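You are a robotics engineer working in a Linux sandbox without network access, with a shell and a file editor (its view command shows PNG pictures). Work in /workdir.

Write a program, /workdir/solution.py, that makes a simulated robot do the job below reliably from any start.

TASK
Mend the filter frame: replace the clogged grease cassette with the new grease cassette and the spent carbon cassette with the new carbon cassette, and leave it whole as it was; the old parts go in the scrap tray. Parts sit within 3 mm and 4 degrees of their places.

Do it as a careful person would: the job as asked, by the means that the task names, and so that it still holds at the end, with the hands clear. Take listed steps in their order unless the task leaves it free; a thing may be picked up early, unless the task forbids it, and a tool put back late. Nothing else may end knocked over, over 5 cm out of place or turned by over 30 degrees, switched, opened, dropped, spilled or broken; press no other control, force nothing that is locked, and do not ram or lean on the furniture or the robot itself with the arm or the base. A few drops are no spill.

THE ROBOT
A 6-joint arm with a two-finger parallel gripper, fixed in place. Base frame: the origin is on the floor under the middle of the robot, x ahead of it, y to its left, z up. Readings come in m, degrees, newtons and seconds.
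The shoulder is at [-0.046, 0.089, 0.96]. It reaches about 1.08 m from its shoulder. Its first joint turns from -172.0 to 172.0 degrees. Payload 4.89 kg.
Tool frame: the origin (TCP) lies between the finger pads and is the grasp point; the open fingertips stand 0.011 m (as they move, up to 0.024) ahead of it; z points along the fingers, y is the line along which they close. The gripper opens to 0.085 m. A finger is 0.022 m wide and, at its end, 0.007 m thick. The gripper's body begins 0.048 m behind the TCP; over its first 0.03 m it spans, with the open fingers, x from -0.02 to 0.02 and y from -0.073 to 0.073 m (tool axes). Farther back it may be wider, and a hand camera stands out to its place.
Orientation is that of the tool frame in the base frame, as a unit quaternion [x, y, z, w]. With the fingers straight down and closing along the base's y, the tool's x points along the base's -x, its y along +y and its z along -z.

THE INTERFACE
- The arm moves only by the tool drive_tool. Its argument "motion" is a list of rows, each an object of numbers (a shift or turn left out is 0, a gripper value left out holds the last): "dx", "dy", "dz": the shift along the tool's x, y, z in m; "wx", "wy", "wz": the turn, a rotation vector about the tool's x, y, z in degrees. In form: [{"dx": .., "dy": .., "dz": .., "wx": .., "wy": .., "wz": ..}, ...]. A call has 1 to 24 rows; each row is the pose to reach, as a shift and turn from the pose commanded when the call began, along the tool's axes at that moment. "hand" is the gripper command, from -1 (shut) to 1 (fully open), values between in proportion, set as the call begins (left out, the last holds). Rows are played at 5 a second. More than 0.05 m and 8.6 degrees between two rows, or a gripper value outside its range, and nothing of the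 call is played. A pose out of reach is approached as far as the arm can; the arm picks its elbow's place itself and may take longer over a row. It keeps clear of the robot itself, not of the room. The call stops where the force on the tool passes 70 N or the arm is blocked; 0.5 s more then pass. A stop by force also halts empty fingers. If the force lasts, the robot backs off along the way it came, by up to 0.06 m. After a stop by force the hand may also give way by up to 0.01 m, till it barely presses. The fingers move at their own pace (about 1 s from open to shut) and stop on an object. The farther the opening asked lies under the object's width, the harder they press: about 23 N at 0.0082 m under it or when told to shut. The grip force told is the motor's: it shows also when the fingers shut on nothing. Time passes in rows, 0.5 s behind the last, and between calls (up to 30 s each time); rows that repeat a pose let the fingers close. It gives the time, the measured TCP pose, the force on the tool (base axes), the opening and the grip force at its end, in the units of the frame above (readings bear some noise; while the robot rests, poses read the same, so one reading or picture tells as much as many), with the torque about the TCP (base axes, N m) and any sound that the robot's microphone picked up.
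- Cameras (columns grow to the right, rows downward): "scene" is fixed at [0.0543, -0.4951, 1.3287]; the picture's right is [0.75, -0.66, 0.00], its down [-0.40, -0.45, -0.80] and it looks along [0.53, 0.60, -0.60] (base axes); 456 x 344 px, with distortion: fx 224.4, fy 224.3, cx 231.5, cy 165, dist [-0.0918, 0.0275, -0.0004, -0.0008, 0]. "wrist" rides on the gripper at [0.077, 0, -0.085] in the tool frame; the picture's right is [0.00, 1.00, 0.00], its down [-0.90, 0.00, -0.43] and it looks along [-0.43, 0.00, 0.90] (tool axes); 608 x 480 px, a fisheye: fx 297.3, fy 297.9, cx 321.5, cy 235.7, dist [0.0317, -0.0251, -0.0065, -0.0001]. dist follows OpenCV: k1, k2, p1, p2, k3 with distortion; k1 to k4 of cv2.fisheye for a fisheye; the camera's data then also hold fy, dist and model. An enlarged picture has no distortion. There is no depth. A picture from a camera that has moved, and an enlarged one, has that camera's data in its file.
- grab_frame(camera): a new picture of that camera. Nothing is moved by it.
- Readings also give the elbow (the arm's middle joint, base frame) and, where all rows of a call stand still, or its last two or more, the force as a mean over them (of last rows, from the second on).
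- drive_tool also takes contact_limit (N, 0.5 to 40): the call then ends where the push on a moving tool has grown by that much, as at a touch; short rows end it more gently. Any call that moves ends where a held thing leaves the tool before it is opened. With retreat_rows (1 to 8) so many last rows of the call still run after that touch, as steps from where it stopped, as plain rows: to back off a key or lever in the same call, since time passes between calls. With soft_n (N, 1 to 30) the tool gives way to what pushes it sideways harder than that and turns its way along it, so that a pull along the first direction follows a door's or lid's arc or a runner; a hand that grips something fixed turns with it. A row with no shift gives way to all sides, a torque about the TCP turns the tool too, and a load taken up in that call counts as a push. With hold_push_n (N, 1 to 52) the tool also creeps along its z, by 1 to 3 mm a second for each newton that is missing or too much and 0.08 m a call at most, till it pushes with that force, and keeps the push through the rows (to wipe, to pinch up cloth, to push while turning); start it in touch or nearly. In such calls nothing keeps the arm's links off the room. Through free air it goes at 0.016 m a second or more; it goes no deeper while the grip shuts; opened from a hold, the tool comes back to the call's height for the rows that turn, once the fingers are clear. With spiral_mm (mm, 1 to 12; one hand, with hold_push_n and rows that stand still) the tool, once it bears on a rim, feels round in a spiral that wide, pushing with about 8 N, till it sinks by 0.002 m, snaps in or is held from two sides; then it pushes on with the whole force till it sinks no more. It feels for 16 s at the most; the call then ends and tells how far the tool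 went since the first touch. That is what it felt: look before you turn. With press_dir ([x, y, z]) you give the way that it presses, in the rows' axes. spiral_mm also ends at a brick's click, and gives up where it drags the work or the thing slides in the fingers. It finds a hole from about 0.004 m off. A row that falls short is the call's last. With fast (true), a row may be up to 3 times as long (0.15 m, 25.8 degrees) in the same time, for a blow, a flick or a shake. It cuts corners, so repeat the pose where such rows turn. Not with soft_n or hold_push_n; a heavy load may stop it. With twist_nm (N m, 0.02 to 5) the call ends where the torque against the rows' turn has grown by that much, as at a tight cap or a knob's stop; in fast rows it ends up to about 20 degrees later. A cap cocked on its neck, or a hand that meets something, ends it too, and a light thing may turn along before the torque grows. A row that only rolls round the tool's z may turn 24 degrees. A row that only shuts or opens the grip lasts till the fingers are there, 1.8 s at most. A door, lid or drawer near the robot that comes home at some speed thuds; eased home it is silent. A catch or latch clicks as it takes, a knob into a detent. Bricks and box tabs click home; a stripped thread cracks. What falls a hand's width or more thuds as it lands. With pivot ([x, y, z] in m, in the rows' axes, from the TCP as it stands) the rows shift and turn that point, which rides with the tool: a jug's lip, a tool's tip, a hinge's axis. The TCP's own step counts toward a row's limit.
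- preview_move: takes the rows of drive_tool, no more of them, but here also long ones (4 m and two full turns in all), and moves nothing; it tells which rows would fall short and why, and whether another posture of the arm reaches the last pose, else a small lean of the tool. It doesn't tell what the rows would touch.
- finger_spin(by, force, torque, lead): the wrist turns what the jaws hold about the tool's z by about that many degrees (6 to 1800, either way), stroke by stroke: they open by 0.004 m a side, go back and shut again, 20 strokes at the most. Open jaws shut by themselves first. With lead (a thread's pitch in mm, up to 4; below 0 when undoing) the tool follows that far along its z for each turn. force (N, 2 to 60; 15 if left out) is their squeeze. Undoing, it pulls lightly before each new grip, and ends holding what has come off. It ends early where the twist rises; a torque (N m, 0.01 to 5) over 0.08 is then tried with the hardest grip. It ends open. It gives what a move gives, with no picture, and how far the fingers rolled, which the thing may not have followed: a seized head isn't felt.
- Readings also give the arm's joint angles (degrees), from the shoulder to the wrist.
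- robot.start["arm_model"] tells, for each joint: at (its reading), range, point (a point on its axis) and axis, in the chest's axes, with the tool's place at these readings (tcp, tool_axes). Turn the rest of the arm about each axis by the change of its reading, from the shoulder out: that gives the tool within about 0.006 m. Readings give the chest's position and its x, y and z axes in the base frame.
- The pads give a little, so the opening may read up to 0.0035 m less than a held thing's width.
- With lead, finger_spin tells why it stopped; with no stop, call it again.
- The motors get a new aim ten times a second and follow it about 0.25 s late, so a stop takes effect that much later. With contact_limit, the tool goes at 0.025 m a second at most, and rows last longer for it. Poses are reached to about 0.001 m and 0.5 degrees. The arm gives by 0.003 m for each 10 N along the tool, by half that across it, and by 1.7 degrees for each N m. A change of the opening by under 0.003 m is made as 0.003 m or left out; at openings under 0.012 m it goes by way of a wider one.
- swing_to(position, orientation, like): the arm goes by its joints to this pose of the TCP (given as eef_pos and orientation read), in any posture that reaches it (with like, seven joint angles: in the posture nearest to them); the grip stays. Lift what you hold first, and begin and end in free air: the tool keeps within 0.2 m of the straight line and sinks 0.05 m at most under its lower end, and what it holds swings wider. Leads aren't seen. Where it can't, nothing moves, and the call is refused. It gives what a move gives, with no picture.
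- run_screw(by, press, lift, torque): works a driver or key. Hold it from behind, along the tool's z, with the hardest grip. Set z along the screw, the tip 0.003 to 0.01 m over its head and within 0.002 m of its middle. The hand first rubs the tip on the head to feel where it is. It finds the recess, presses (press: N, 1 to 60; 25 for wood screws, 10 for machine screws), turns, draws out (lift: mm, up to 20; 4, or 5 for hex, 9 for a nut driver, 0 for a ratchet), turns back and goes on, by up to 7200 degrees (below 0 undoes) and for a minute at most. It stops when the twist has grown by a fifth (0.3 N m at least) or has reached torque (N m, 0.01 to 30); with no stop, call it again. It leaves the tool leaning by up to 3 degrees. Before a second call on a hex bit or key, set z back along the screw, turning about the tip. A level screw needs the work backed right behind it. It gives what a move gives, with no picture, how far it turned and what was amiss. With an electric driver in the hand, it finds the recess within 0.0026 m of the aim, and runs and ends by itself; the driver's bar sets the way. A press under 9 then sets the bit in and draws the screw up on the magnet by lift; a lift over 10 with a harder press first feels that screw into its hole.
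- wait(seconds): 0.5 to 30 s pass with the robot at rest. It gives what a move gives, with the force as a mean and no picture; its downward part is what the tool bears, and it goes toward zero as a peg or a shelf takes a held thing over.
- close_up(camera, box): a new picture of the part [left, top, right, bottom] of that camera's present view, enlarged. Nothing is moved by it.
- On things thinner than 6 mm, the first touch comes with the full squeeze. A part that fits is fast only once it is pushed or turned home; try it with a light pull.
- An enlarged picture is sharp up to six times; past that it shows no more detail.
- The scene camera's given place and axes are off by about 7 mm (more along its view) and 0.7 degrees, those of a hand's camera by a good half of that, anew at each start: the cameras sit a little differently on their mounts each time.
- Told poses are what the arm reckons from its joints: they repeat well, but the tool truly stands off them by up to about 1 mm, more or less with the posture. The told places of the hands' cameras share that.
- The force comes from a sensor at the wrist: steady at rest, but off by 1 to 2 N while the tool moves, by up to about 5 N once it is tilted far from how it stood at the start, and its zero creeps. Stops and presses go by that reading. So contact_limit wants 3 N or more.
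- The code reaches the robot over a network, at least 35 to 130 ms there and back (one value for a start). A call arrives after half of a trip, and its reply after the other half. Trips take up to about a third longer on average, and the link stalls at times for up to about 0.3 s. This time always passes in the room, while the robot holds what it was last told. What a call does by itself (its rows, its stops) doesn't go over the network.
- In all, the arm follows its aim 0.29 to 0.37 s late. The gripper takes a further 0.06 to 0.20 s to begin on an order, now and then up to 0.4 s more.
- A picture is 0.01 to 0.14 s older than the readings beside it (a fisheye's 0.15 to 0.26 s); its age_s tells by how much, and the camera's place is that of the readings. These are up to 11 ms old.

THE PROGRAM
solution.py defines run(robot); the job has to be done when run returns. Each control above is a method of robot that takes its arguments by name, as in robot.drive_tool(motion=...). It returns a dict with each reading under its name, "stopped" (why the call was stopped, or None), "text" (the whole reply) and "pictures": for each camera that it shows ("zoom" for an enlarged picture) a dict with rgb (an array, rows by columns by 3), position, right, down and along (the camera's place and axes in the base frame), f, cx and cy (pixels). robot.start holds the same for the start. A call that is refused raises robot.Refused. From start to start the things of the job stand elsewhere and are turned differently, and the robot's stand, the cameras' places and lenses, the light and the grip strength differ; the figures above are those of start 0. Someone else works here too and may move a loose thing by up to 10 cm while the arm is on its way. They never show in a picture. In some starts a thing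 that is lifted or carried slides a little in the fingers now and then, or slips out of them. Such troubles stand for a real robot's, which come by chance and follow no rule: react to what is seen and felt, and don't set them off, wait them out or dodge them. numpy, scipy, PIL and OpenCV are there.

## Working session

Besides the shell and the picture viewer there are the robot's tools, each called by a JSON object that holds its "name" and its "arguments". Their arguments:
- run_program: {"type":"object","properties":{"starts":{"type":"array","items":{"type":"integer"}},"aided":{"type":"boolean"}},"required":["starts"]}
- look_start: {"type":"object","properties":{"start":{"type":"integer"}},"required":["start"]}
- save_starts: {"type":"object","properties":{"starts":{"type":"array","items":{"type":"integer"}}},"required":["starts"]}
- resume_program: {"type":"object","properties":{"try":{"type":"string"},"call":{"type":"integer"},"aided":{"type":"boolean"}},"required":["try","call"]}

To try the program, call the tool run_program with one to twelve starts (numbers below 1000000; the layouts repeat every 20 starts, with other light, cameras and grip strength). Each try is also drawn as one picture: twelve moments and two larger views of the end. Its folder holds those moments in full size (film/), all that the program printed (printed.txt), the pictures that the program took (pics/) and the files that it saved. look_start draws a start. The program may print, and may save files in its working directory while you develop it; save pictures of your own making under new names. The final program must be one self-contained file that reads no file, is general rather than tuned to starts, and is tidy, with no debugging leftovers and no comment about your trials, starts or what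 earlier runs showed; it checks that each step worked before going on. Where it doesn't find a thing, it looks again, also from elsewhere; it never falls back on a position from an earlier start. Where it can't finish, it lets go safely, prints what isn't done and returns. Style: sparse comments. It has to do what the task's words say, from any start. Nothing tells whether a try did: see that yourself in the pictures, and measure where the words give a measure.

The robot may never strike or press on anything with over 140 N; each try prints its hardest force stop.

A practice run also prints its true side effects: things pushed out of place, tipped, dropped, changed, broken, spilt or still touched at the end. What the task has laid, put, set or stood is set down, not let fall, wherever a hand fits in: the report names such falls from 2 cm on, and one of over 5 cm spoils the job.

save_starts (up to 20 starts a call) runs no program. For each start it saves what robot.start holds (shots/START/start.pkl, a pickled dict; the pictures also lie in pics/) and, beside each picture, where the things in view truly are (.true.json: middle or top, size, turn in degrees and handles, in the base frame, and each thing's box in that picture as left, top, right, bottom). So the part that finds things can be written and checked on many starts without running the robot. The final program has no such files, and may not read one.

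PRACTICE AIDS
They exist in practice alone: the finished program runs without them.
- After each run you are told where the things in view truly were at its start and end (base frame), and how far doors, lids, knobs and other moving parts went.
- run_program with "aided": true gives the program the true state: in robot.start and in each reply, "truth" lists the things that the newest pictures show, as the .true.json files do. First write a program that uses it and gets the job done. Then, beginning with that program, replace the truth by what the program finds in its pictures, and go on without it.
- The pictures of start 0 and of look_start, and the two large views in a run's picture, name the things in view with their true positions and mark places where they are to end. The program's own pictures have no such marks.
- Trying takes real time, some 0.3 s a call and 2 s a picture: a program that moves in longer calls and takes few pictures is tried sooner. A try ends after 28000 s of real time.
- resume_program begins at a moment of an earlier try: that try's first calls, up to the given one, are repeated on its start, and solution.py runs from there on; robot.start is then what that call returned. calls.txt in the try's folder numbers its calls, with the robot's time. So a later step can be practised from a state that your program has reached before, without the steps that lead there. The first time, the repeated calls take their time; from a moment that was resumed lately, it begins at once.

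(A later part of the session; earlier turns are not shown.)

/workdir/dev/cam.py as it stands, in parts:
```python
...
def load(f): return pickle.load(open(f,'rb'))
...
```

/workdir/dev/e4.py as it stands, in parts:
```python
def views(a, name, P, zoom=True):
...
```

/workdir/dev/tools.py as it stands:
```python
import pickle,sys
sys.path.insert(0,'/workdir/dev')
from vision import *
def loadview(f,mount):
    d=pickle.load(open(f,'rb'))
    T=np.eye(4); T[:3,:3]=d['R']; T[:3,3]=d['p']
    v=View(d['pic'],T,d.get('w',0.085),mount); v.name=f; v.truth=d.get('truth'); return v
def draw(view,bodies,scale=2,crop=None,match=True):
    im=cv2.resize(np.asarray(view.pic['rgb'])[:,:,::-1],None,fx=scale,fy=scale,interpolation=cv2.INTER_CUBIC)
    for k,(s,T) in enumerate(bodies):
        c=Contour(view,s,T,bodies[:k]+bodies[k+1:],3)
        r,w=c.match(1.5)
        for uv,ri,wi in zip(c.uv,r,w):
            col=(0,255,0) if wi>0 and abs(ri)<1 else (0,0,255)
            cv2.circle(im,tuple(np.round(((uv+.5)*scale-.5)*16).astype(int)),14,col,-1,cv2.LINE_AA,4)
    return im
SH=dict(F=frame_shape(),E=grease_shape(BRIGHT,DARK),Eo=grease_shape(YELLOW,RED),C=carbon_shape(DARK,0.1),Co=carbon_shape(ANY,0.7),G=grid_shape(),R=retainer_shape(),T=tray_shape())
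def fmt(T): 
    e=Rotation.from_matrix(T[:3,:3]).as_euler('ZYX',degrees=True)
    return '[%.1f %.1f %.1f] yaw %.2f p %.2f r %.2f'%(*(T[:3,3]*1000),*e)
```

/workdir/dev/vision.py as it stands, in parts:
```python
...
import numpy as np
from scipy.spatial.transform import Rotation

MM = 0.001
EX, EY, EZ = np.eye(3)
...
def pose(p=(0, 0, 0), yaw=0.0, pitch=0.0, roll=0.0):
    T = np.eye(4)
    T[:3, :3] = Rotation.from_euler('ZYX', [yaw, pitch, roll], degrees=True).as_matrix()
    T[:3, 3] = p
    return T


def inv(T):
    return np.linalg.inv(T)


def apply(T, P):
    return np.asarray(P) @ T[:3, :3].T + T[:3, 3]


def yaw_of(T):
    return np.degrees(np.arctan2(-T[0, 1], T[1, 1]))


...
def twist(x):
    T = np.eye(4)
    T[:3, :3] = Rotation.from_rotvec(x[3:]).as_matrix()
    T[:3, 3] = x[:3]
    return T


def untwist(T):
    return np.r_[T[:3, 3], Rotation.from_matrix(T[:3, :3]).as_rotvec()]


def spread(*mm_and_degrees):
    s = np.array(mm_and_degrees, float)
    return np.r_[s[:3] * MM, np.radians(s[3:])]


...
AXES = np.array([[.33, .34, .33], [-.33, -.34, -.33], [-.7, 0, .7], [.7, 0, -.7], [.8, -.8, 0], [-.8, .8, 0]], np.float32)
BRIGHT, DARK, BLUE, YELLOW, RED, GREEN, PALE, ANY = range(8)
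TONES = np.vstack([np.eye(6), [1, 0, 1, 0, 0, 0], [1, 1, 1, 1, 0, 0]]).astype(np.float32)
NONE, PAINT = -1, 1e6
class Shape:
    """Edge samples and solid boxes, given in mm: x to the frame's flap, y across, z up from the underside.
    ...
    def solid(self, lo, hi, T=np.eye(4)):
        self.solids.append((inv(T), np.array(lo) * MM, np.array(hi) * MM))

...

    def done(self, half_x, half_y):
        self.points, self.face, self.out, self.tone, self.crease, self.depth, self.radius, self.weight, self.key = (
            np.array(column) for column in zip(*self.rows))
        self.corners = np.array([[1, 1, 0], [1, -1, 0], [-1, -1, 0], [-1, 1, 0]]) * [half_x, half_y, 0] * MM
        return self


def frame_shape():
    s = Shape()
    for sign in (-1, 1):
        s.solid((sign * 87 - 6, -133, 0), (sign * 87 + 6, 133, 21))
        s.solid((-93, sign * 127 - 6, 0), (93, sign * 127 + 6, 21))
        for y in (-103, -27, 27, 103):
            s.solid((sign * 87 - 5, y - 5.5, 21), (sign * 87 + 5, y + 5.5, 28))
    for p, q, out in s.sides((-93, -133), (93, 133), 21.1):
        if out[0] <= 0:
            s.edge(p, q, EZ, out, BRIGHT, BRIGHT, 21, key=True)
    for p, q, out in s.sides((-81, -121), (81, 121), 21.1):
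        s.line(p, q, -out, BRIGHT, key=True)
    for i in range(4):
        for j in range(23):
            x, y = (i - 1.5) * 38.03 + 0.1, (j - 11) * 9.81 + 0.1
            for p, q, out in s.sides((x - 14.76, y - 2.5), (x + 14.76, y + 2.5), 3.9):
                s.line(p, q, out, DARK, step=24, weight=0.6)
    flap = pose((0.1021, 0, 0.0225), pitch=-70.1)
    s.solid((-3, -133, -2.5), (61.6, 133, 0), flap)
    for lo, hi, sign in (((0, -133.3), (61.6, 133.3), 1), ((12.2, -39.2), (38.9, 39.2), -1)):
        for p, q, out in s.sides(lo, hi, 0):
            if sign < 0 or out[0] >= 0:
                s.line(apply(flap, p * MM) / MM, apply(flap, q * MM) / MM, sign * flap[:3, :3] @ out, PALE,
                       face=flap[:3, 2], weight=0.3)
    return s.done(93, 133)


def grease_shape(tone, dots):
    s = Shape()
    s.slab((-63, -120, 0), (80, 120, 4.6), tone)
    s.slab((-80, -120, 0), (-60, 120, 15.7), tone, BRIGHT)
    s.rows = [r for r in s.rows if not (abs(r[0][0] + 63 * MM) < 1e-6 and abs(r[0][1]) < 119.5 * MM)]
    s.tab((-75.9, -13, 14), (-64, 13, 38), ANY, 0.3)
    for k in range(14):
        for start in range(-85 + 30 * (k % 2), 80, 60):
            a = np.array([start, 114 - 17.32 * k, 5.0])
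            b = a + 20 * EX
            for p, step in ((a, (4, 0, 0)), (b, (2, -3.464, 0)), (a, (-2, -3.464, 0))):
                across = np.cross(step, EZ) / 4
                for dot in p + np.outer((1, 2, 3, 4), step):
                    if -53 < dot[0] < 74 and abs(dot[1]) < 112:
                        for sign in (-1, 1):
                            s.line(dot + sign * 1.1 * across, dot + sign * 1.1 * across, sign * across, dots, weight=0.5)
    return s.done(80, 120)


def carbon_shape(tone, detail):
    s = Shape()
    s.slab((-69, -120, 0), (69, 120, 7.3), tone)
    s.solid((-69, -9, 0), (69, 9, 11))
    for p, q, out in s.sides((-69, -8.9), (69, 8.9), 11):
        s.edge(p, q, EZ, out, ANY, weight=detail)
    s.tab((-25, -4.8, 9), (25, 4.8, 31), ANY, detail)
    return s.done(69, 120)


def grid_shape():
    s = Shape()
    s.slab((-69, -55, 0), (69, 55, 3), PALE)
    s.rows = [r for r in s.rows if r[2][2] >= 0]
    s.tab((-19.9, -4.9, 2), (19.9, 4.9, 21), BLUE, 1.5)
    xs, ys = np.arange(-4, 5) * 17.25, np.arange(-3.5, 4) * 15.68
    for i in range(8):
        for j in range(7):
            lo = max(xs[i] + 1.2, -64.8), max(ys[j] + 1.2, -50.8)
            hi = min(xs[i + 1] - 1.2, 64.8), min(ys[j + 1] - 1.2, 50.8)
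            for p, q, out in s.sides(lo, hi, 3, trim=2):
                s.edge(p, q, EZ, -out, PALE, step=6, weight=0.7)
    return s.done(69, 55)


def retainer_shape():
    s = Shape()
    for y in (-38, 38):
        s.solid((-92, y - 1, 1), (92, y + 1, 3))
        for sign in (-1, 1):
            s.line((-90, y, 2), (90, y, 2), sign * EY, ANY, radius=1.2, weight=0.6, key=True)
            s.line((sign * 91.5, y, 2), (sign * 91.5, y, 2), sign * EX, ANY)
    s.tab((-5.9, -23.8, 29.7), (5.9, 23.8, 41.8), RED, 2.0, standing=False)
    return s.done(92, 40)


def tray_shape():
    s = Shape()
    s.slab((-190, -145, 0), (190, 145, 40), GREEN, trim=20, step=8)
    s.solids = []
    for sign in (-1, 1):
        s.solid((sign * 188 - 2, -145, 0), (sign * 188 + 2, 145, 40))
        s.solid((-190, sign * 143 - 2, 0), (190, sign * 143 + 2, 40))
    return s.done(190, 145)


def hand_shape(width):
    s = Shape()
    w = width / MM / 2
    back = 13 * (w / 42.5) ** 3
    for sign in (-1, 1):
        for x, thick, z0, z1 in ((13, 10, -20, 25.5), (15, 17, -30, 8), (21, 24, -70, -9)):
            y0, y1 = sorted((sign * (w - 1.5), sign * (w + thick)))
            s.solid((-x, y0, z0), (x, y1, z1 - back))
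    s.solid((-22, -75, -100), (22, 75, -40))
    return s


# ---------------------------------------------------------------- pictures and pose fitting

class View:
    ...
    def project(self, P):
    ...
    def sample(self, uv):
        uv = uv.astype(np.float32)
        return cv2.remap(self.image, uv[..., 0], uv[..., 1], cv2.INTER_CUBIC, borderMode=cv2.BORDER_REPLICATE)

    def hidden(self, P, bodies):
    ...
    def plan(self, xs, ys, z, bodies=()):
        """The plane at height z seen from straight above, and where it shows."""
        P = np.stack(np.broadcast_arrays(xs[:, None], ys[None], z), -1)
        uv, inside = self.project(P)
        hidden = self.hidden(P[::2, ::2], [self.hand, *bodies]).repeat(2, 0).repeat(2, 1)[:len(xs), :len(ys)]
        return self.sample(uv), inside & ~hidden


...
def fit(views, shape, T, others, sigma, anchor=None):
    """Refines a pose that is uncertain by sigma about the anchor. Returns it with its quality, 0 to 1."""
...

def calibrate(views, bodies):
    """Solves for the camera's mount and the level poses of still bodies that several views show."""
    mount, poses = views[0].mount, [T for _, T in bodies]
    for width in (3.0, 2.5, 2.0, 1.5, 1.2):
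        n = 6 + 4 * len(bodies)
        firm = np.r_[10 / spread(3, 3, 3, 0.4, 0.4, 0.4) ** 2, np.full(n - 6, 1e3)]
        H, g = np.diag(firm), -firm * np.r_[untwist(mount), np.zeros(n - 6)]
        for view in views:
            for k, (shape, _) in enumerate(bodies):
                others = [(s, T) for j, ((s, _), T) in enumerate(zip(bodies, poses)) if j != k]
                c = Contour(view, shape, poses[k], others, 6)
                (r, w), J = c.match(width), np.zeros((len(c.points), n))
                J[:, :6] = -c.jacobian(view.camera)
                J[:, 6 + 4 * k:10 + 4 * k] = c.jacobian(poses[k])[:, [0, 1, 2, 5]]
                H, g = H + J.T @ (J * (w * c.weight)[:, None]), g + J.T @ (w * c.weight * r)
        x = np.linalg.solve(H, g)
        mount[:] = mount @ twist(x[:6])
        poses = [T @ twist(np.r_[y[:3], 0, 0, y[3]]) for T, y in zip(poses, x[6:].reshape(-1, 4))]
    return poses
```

View /tmp/a.png

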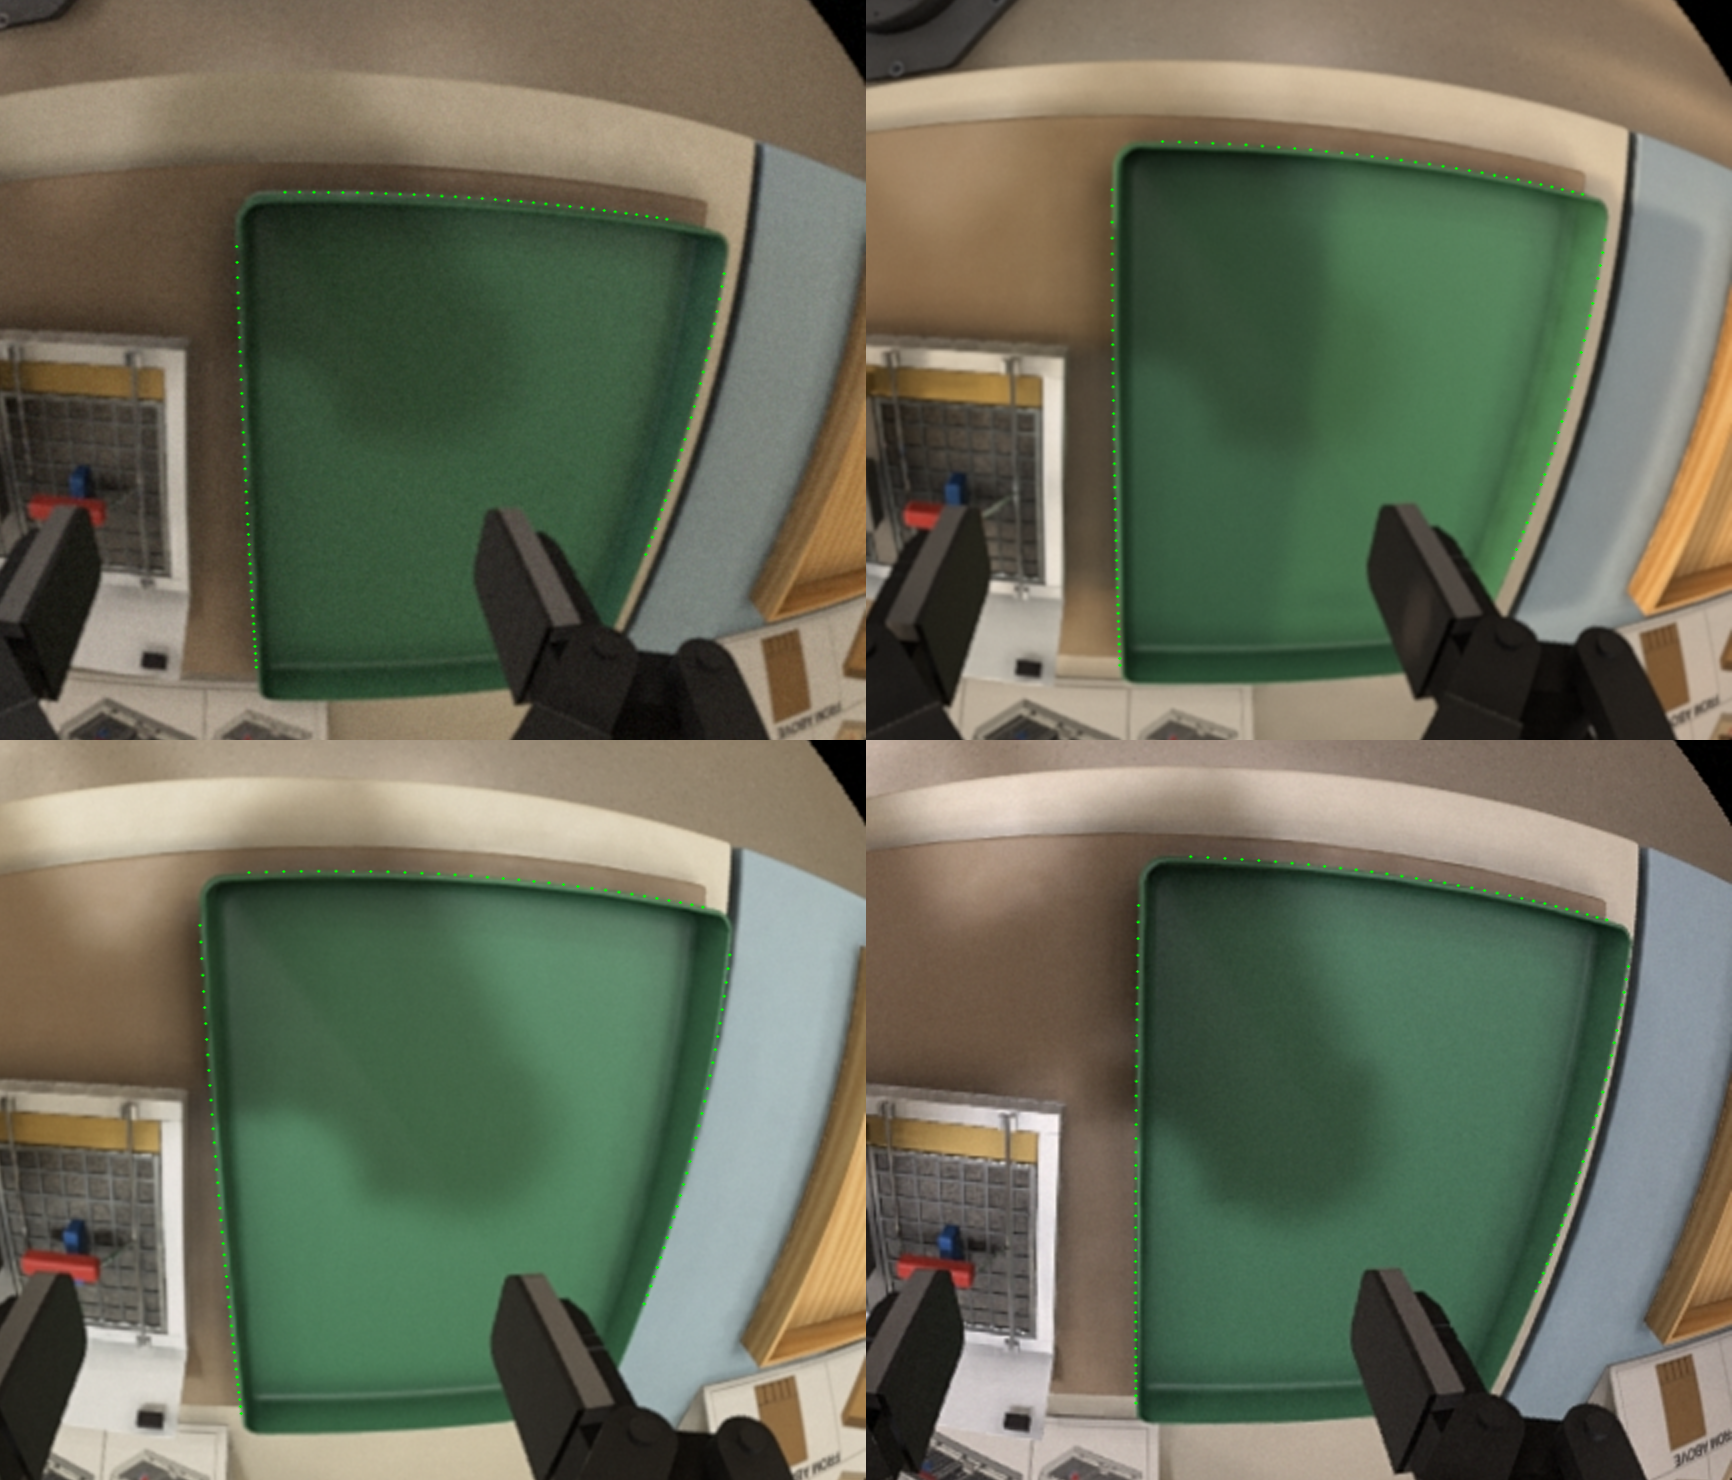

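```bash
cd /workdir/dev; python3 - <<'E'
import re
s=open('vision.py').read()
a=s.index('def hand_shape'); b=s.index('# ---------------------------------------------------------------- pictures')
s=s[:a]+'''def hand_shape(width):
    s = Shape()
    w = width / MM / 2
    back = 13 * (w / 42.5) ** 3
    for sign in (-1, 1):
        for x, y0, y1, z in ((13, w - 1.5, w + 9, 25.5 - back), (15, w - 1.5, w + 13, 6 - back),
                             (19, w - 1.5, w + 32, -13 - back), (20, 5, 52 + w / 2, -36), (20, 0, 75, -52)):
            y0, y1 = sorted((sign * y0, sign * y1))
            s.solid((-x, y0, -100), (x, y1, z))
    return s


'''+s[b:]
open('vision.py','w').write(s)
E
cat > t6.py <<'E'
from tools import *
mount,F=pickle.load(open('cal17.pkl','rb'))
ims=[]
for f,w in(('006_start17/ng_0',0.085),('006_start17/grease_np_put',0.034),('006_start17/grease_np_over',0.0115)):
    v=loadview(f'/workdir/runs/{f}.pkl',mount)
    a,b=np.meshgrid(np.linspace(-1.1,1.1,900),np.linspace(-.9,.9,800))
    t=np.hypot(a,b); P=apply(v.camera,0.5*np.stack([a/t*np.sin(t),b/t*np.sin(t),np.cos(t)],-1))
    uv,ins=v.project(P); h=v.hidden(P,[v.hand])
    im=np.asarray(v.pic['rgb'])[:,:,::-1].copy(); m=np.zeros(im.shape[:2],np.uint8)
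    k=ins&h; m[uv[k][:,1].round().astype(int),uv[k][:,0].round().astype(int)]=1
    cs,_=cv2.findContours(m,cv2.RETR_LIST,cv2.CHAIN_APPROX_NONE); cv2.drawContours(im,cs,-1,(0,0,255),1)
    ims.append(im[200:]); print(v.hand[0].solids[0][1:])
cv2.imwrite('/tmp/a.png',np.hstack(ims))
E
python3 t6.py
```

```text
(array([-0.013  , -0.05165, -0.1    ]), array([ 0.013     , -0.04115   ,  0.01236187]))
(array([-0.013 , -0.0262, -0.1   ]), array([ 0.013     , -0.0157    ,  0.02463829]))
(array([-0.013, -0.015, -0.1  ]), array([ 0.013     , -0.0045    ,  0.02546342]))
```

View /tmp/a.png

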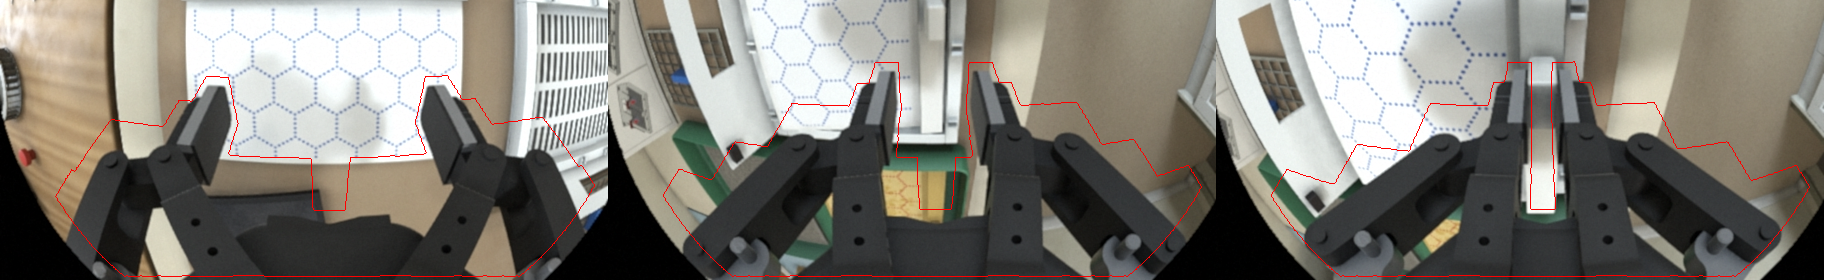

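```bash
cd /workdir/dev; python3 - <<'E'
s=open('vision.py').read()
s=s.replace('''(19, w - 1.5, w + 32, -13 - back), (20, 5, 52 + w / 2, -36), (20, 0, 75, -52)):''','''(19, w - 1.5, w + 32, -22 - back / 2), (20, 0.6 * w, 54 + w / 2, -40), (20, 0, 75, -53)):''')
open('vision.py','w').write(s)
E
python3 t6.py >/dev/null
```

```text
(no output)
```

View /tmp/a.png

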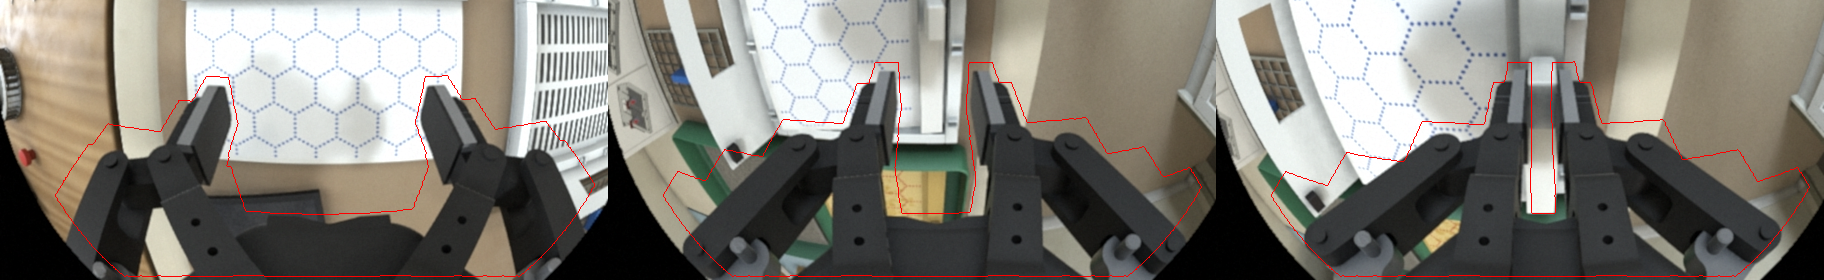

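```bash
cd /workdir/dev; python3 - <<'E'
s=open('vision.py').read()
s=s.replace('''BRIGHT, DARK, BLUE, YELLOW, RED, GREEN, PALE, ANY = range(8)
TONES = np.vstack([np.eye(6), [1, 0, 1, 0, 0, 0], [1, 1, 1, 1, 0, 0]]).astype(np.float32)''','''BRIGHT, DARK, BLUE, YELLOW, RED, GREEN, PALE, BLACK, ANY = range(9)
TONES = np.vstack([np.eye(6), [1, 0, 1, 0, 0, 0], [0, 1, 1, 0, 1, 0], [1, 1, 1, 1, 0, 0]]).astype(np.float32)''')
s=s.replace('''    def done(self, half_x, half_y):
''','''    def done(self, half_x, half_y, colour, lo, hi, z):
        """Closes the model with its footprint and a patch of its top that shows its colour."""
''').replace('''* [half_x, half_y, 0] * MM
''','''* [half_x, half_y, 0] * MM
        self.colour = colour
        self.patch = np.array([(x, y, z) for x in np.linspace(lo[0], hi[0], 7) for y in np.linspace(lo[1], hi[1], 7)]) * MM
''')
s=s.replace("return s.done(93, 133)","return s.done(93, 133, 'white', (-88, 126), (88, 128), 21.1)")
s=s.replace("def grease_shape(tone, dots):","def grease_shape(colour, tone, dots):").replace("return s.done(80, 120)","return s.done(80, 120, colour, (-72, -108), (70, 108), 5)")
s=s.replace("def carbon_shape(tone, detail):","def carbon_shape(colour, tone, detail):").replace("return s.done(69, 120)","return s.done(69, 120, colour, (-58, -108), (58, 108), 7.4)")
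s=s.replace("return s.done(69, 55)","return s.done(69, 55, 'blue', (-16, -1.5), (16, 1.5), 21.1)")
s=s.replace("return s.done(92, 40)","return s.done(92, 40, 'red', (-2, -19), (2, 19), 41.9)")
s=s.replace("return s.done(190, 145)","return s.done(190, 145, 'green', (-170, -125), (170, 125), 4)")
open('vision.py','w').write(s)
s=open('tools.py').read()
s=s.replace("E=grease_shape(BRIGHT,DARK),Eo=grease_shape(YELLOW,RED),C=carbon_shape(DARK,0.1),Co=carbon_shape(ANY,0.7)","E=grease_shape('white',BRIGHT,DARK),Eo=grease_shape('yellow',YELLOW,RED),C=carbon_shape('black',BLACK,0.1),Co=carbon_shape('grey',ANY,0.7)")
s+='''
KEY={'filter frame':('F',(-.016,0,0)),'new grease cassette':('E',0),'clogged grease cassette':('Eo',0),'new carbon cassette':('C',0),'spent carbon cassette':('Co',0),'backing grid':('G',0),'wire retainer':('R',0),'scrap tray':('T',0)}
def truthbodies(truth):
    out=[]
    for t in truth:
        if t['name']=='scrap': out.append(('T',pose((*t['top'][:2],0.752),t['yaw']+90)))
        elif t['name'] in KEY and t['name']!='scrap tray':
            k,off=KEY[t['name']]
            T=pose((*t['centre'][:2],t['foot_top_z'][0]+(0.0005 if k=='R' else 0)),t['yaw']+90)
            out.append((k,T@pose(off) if off else T))
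    return out
'''
open('tools.py','w').write(s)
E
cat > t7.py <<'E'
from tools import *
import glob,collections
res=collections.defaultdict(list)
files=[f'/workdir/runs/007_start{s}/{n}.pkl' for s in range(12) for n in('s0','s1','c0','c1','c2','t0')]+[f'/workdir/runs/006_start17/{n}_{k}.pkl' for n in('carb','grea','empty','ret','grid','nc') for k in range(4)]
for f in files:
    v=loadview(f,np.eye(4)); B=truthbodies(v.truth)
    for i,(k,T) in enumerate(B):
        others=[(SH[a],b) for j,(a,b) in enumerate(B) if j!=i]
        if k in('Co','Eo') and '007' in f: continue
        if k in 'GRF':
            T,q=fit([v],SH[k],T,others,spread(2,2,3,.2,.2,.7))
        P=apply(T,SH[k].patch); uv,ins=v.project(P)
        ok=ins&~v.hidden(P+[0,0,0.001],[v.hand,(SH[k],T)]+others)
        if ok.sum()<20: continue
        c=v.sample(uv[ok][None])[0]; m=np.median(c,0)
        ref=np.percentile(v.image[20:300,100:500].mean(-1),[50,90])
        res[k].append([m[0]/m[1],m[2]/m[1],m[2]/m[0],m.mean(),m.mean()/ref[0],m.mean()/ref[1]])
    P=np.array([[v.tool[0,3],v.tool[1,3],0.752]])
for k,r in res.items():
    r=np.array(r); print(k,len(r))
    for j,n in enumerate(('r/g','b/g','b/r','mean','/med','/p90')): print('    ',n,np.percentile(r[:,j],[0,5,50,95,100]).round(2))
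E
python3 t7.py
```

```text
F 84
     r/g [0.96 0.97 1.   1.05 1.05]
     b/g [0.92 0.93 0.99 1.   1.01]
     b/r [0.88 0.88 0.98 1.03 1.04]
     mean [145.28 160.73 238.35 254.75 254.9 ]
     /med [1.24 1.47 1.77 2.27 2.54]
     /p90 [0.79 0.97 1.12 1.5  1.65]
E 61
     r/g [0.96 0.97 1.   1.06 1.07]
     b/g [0.92 0.93 0.99 1.01 1.02]
     b/r [0.86 0.87 0.98 1.04 1.04]
     mean [172.01 181.33 241.66 254.46 254.64]
     /med [1.24 1.46 1.76 2.63 2.96]
     /p90 [0.88 0.99 1.11 1.56 1.63]
C 57
     r/g [0.93 0.95 1.   1.12 1.14]
     b/g [0.9  0.92 1.01 1.06 1.07]
     b/r [0.8  0.82 1.01 1.09 1.09]
     mean [43.1  44.33 66.26 78.83 79.29]
     /med [0.36 0.43 0.51 0.68 0.92]
     /p90 [0.25 0.26 0.34 0.45 0.54]
G 129
     r/g [0.56 0.61 0.73 1.21 2.19]
     b/g [0.85 0.92 1.47 1.62 1.65]
     b/r [0.39 0.81 2.02 2.71 2.92]
     mean [ 26.59  48.63  75.07 122.31 161.07]
     /med [0.39 0.43 0.61 0.89 1.  ]
     /p90 [0.19 0.28 0.39 0.59 0.79]
R 140
     r/g [1.88 2.25 2.64 3.01 3.26]
     b/g [0.74 0.78 0.85 0.93 0.98]
     b/r [0.23 0.26 0.32 0.4  0.52]
     mean [ 57.92  67.3   99.59 130.59 141.59]
     /med [0.47 0.54 0.79 1.06 1.17]
     /p90 [0.33 0.36 0.53 0.71 0.76]
T 37
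     r/g [0.59 0.61 0.64 0.68 0.7 ]
     b/g [0.68 0.68 0.73 0.77 0.8 ]
     b/r [1.   1.02 1.15 1.23 1.26]
     mean [ 54.53  57.03  92.74 117.19 129.41]
     /med [0.57 0.6  0.77 0.96 0.99]
     /p90 [0.34 0.38 0.49 0.64 0.68]
Co 4
     r/g [1.01 1.01 1.02 1.02 1.02]
     b/g [0.9  0.9  0.91 0.92 0.92]
     b/r [0.88 0.88 0.9  0.91 0.91]
     mean [102.26 104.55 119.76 128.53 129.68]
     /med [0.84 0.85 0.91 0.92 0.92]
     /p90 [0.47 0.48 0.53 0.57 0.57]
Eo 6
     r/g [1.11 1.12 1.13 1.15 1.16]
     b/g [0.63 0.63 0.65 0.66 0.66]
     b/r [0.54 0.55 0.58 0.59 0.6 ]
     mean [142.49 143.93 167.16 188.44 191.12]
     /med [0.97 0.98 1.03 1.1  1.1 ]
     /p90 [0.66 0.67 0.71 0.81 0.83]
```

```bash
cd /workdir; df -h . | tail -1; ls runs/007_start1/pics | head -8; cd dev; python3 - <<'E'
s=open('vision.py').read()
a=s.index('def calibrate')
s=s[:a]+'''def colour_share(view, shape, T, others):
    """How much of the shape's patch shows its colour; a hidden patch tells nothing against it."""
    P = apply(T, shape.patch)
    uv, inside = view.project(P)
    seen = inside & ~view.hidden(P + MM * EZ, [view.hand, (shape, T), *others])
    if seen.sum() < 8:
        return 1.0
    r, g, b = view.sample(uv[seen][None])[0].T.clip(1)
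    light = g / np.percentile(view.image[..., 1], 92)
    plain = (b > 0.72 * r) & (r > 0.84 * g) & (b < 1.35 * r)
    return {'red': r > 1.7 * g, 'blue': b > 1.3 * r, 'green': r < 0.84 * g, 'yellow': b < 0.74 * g,
            'white': plain & (light > 0.55), 'grey': plain, 'black': plain & (light < 0.65)}[shape.colour].mean()


def calibrate(views, sightings):
    """Corrects the camera's mount so that the sightings of one level body agree, and returns its pose."""
    relative = [inv(view.camera) @ T for view, T in zip(views, sightings)]

    def unpack(x):
        return twist(x[:6]), pose(sightings[0][:3, 3] + x[6:9], yaw_of(sightings[0]) + x[9])

    def misfit(x):
        mount, body = unpack(x)
        errors = [untwist(inv(body) @ view.told @ mount @ C) / spread(0.3, 0.3, 0.4, 0.2, 0.2, 0.1)
                  for view, C in zip(views, relative)]
        return np.r_[np.ravel(errors), x[:6] / spread(4, 4, 6, 0.6, 0.6, 0.6)]

    views[0].mount[:], body = unpack(least_squares(misfit, np.zeros(10), loss='soft_l1', x_scale='jac').x)
    return body


def bare_table(views, xs, ys, z):
    """Where two views agree on the grain of a surface at height z and show no edge on it."""
    def blur(image, sigma):
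        return cv2.GaussianBlur(image, (0, 0), sigma)

    bare, grain = True, []
    for view in views:
        image, shows = view.plan(xs, ys, z)
        image = blur(np.log(image.clip(0) + 10), 1)
        bare &= shows & (np.hypot(*np.gradient(image, axis=(0, 1))).max(-1) < 0.09)
        grain.append((image - blur(image, 3)).mean(-1).clip(-0.03, 0.03))
    a, b = grain
    return bare & (blur(a * b, 4) > 0.3 * blur(a * a + b * b, 4) + 5e-6)
'''
s=s.replace("from scipy.spatial","from scipy.optimize import least_squares\nfrom scipy.spatial")
open('vision.py','w').write(s)
E
cat > t8.py <<'E'
from tools import *
SEAT=[('Eo',(0,0,4)),('Co',(10,0,9)),('G',(10,65,17)),('G',(10,-65,17)),('R',(0,65,21.5)),('R',(0,-65,21.5))]
def stack(F): return [(SH[k],F@pose(np.array(p)*MM)) for k,p in SEAT]
for s in list(range(12))+[17]:
    m=np.eye(4)
    vs=[loadview(f'/workdir/runs/007_start{s}/c{k}.pkl' if s<17 else f'/workdir/runs/006_start17/full_{k}.pkl',m) for k in range(4)]
    F0=[T for k,T in truthbodies(vs[0].truth) if k=='F'][0]
    F=F0@pose((0.003,-0.003,0.004),0.7)
    out=[]
    for it,sg in enumerate((spread(4,4,6,.6,.6,1),spread(1,1,1,.3,.3,.3))):
        r=[fit([v],SH['F'],F,stack(F),sg) for v in vs]
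        F=calibrate(vs,[T for T,q in r])
        out.append((untwist(m)/spread(1,1,1,1,1,1)).round(1))
    r=[fit([v],SH['F'],F,stack(F),spread(1,1,1,.3,.3,.3)) for v in vs]
    e=np.array([untwist(inv(F)@T)/spread(1,1,1,1,1,1) for T,q in r])
    print(s,*out,'F-truth',((F-F0)[:3,3]*1e3).round(1),'rms',np.sqrt((e**2).mean(0)).round(2),'q',np.round([q for T,q in r],2))
    pickle.dump((m,F),open(f'/tmp/cal{s}.pkl','wb'))
E
python3 t8.py
```

```text
/dev/vda        252G  2.0G   80G   3% /
000_scene.json
000_scene.png
000_wrist.json
000_wrist.png
002_wrist.json
002_wrist.png
005_wrist.json
005_wrist.png
0 [ 5.8 -0.5  2.5 -0.3  0.1  0. ] [ 5.9 -0.5  2.4 -0.3  0.1  0. ] F-truth [-0.3  0.9 -0.2] rms [0.03 0.07 0.03 0.03 0.04 0.02] q [0.83 0.77 0.68 0.79]
1 [ 1.4 -0.4 -6.  -0.2  0.  -0.2] [ 1.7 -0.5 -6.1 -0.3  0.  -0.2] F-truth [-0.4  0.3  0.2] rms [0.01 0.02 0.18 0.04 0.07 0.03] q [0.81 0.8  0.68 0.78]
2 [-4.   0.8 -4.7  0.1 -0.1 -0.2] [-3.8  0.9 -4.8  0.1 -0.1  0. ] F-truth [1.1 0.6 0.9] rms [0.06 0.08 0.23 0.04 0.04 0.03] q [0.84 0.82 0.76 0.82]
3 [-0.8  3.3  3.6 -0.2  0.  -0.1] [-0.7  3.3  3.5 -0.2  0.   0.1] F-truth [ 1.1 -0.5  1.6] rms [0.11 0.12 0.14 0.07 0.05 0.02] q [0.82 0.8  0.66 0.77]
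4 [ 0.4  3.2 10.1 -0.3  0.3  0.1] [ 0.2  3.1 10.2 -0.4  0.3  0.1] F-truth [ 0.  -0.3  0.7] rms [0.11 0.09 0.15 0.06 0.09 0.02] q [0.87 0.84 0.76 0.85]
5 [5.8 0.5 3.5 0.3 0.1 0.1] [5.7 0.6 3.5 0.3 0.1 0.1] F-truth [0.9 0.4 0.8] rms [0.14 0.08 0.1  0.04 0.04 0.01] q [0.81 0.79 0.71 0.79]
6 [ 1.5 -2.5  4.7  0.3 -0.  -0.2] [ 1.6 -2.4  4.7  0.3 -0.  -0.2] F-truth [0.1 0.4 1.3] rms [0.16 0.12 0.13 0.05 0.05 0.02] q [0.84 0.85 0.73 0.84]
7 [ 0.7  5.1  3.6 -0.2  0.1  0. ] [ 0.7  5.1  3.6 -0.2  0.1  0.2] F-truth [-0.3  1.4  0.5] rms [0.11 0.19 0.19 0.04 0.05 0.03] q [0.89 0.86 0.78 0.87]
8 [-3.8 -1.  -2.5 -0.2 -0.1  0. ] [-3.5 -0.8 -2.7 -0.2 -0.1  0.1] F-truth [0.9 0.6 0.9] rms [0.09 0.17 0.16 0.03 0.03 0.03] q [0.84 0.8  0.71 0.81]
9 [ 0.9 -3.  -1.2  0.3 -0.1 -0.1] [ 1.1 -2.9 -1.2  0.3 -0.2 -0. ] F-truth [-0.7 -0.   1.8] rms [0.08 0.13 0.16 0.06 0.04 0.03] q [0.85 0.83 0.73 0.84]
10 [ 1.7 -0.5 12.4  0.5  0.2 -0.2] [ 1.6 -0.4 12.5  0.6  0.2 -0.2] F-truth [ 1.5 -0.2  1.4] rms [0.05 0.06 0.19 0.03 0.11 0.02] q [0.86 0.82 0.76 0.84]
11 [-0.8 -1.1  0.5  0.2  0.1 -0.1] [-0.8 -1.   0.5  0.2  0.1 -0. ] F-truth [ 0.1 -0.   1.1] rms [0.11 0.06 0.13 0.05 0.03 0.01] q [0.87 0.86 0.77 0.87]
17 [-1.8 -0.1 -4.5 -0.  -0.1 -0.1] [-1.4 -0.2 -4.3 -0.  -0.2  0. ] F-truth [-0.9 -0.8  0.3] rms [0.09 0.13 0.11 0.06 0.1  0.02] q [0.85 0.84 0.85 0.75]
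```

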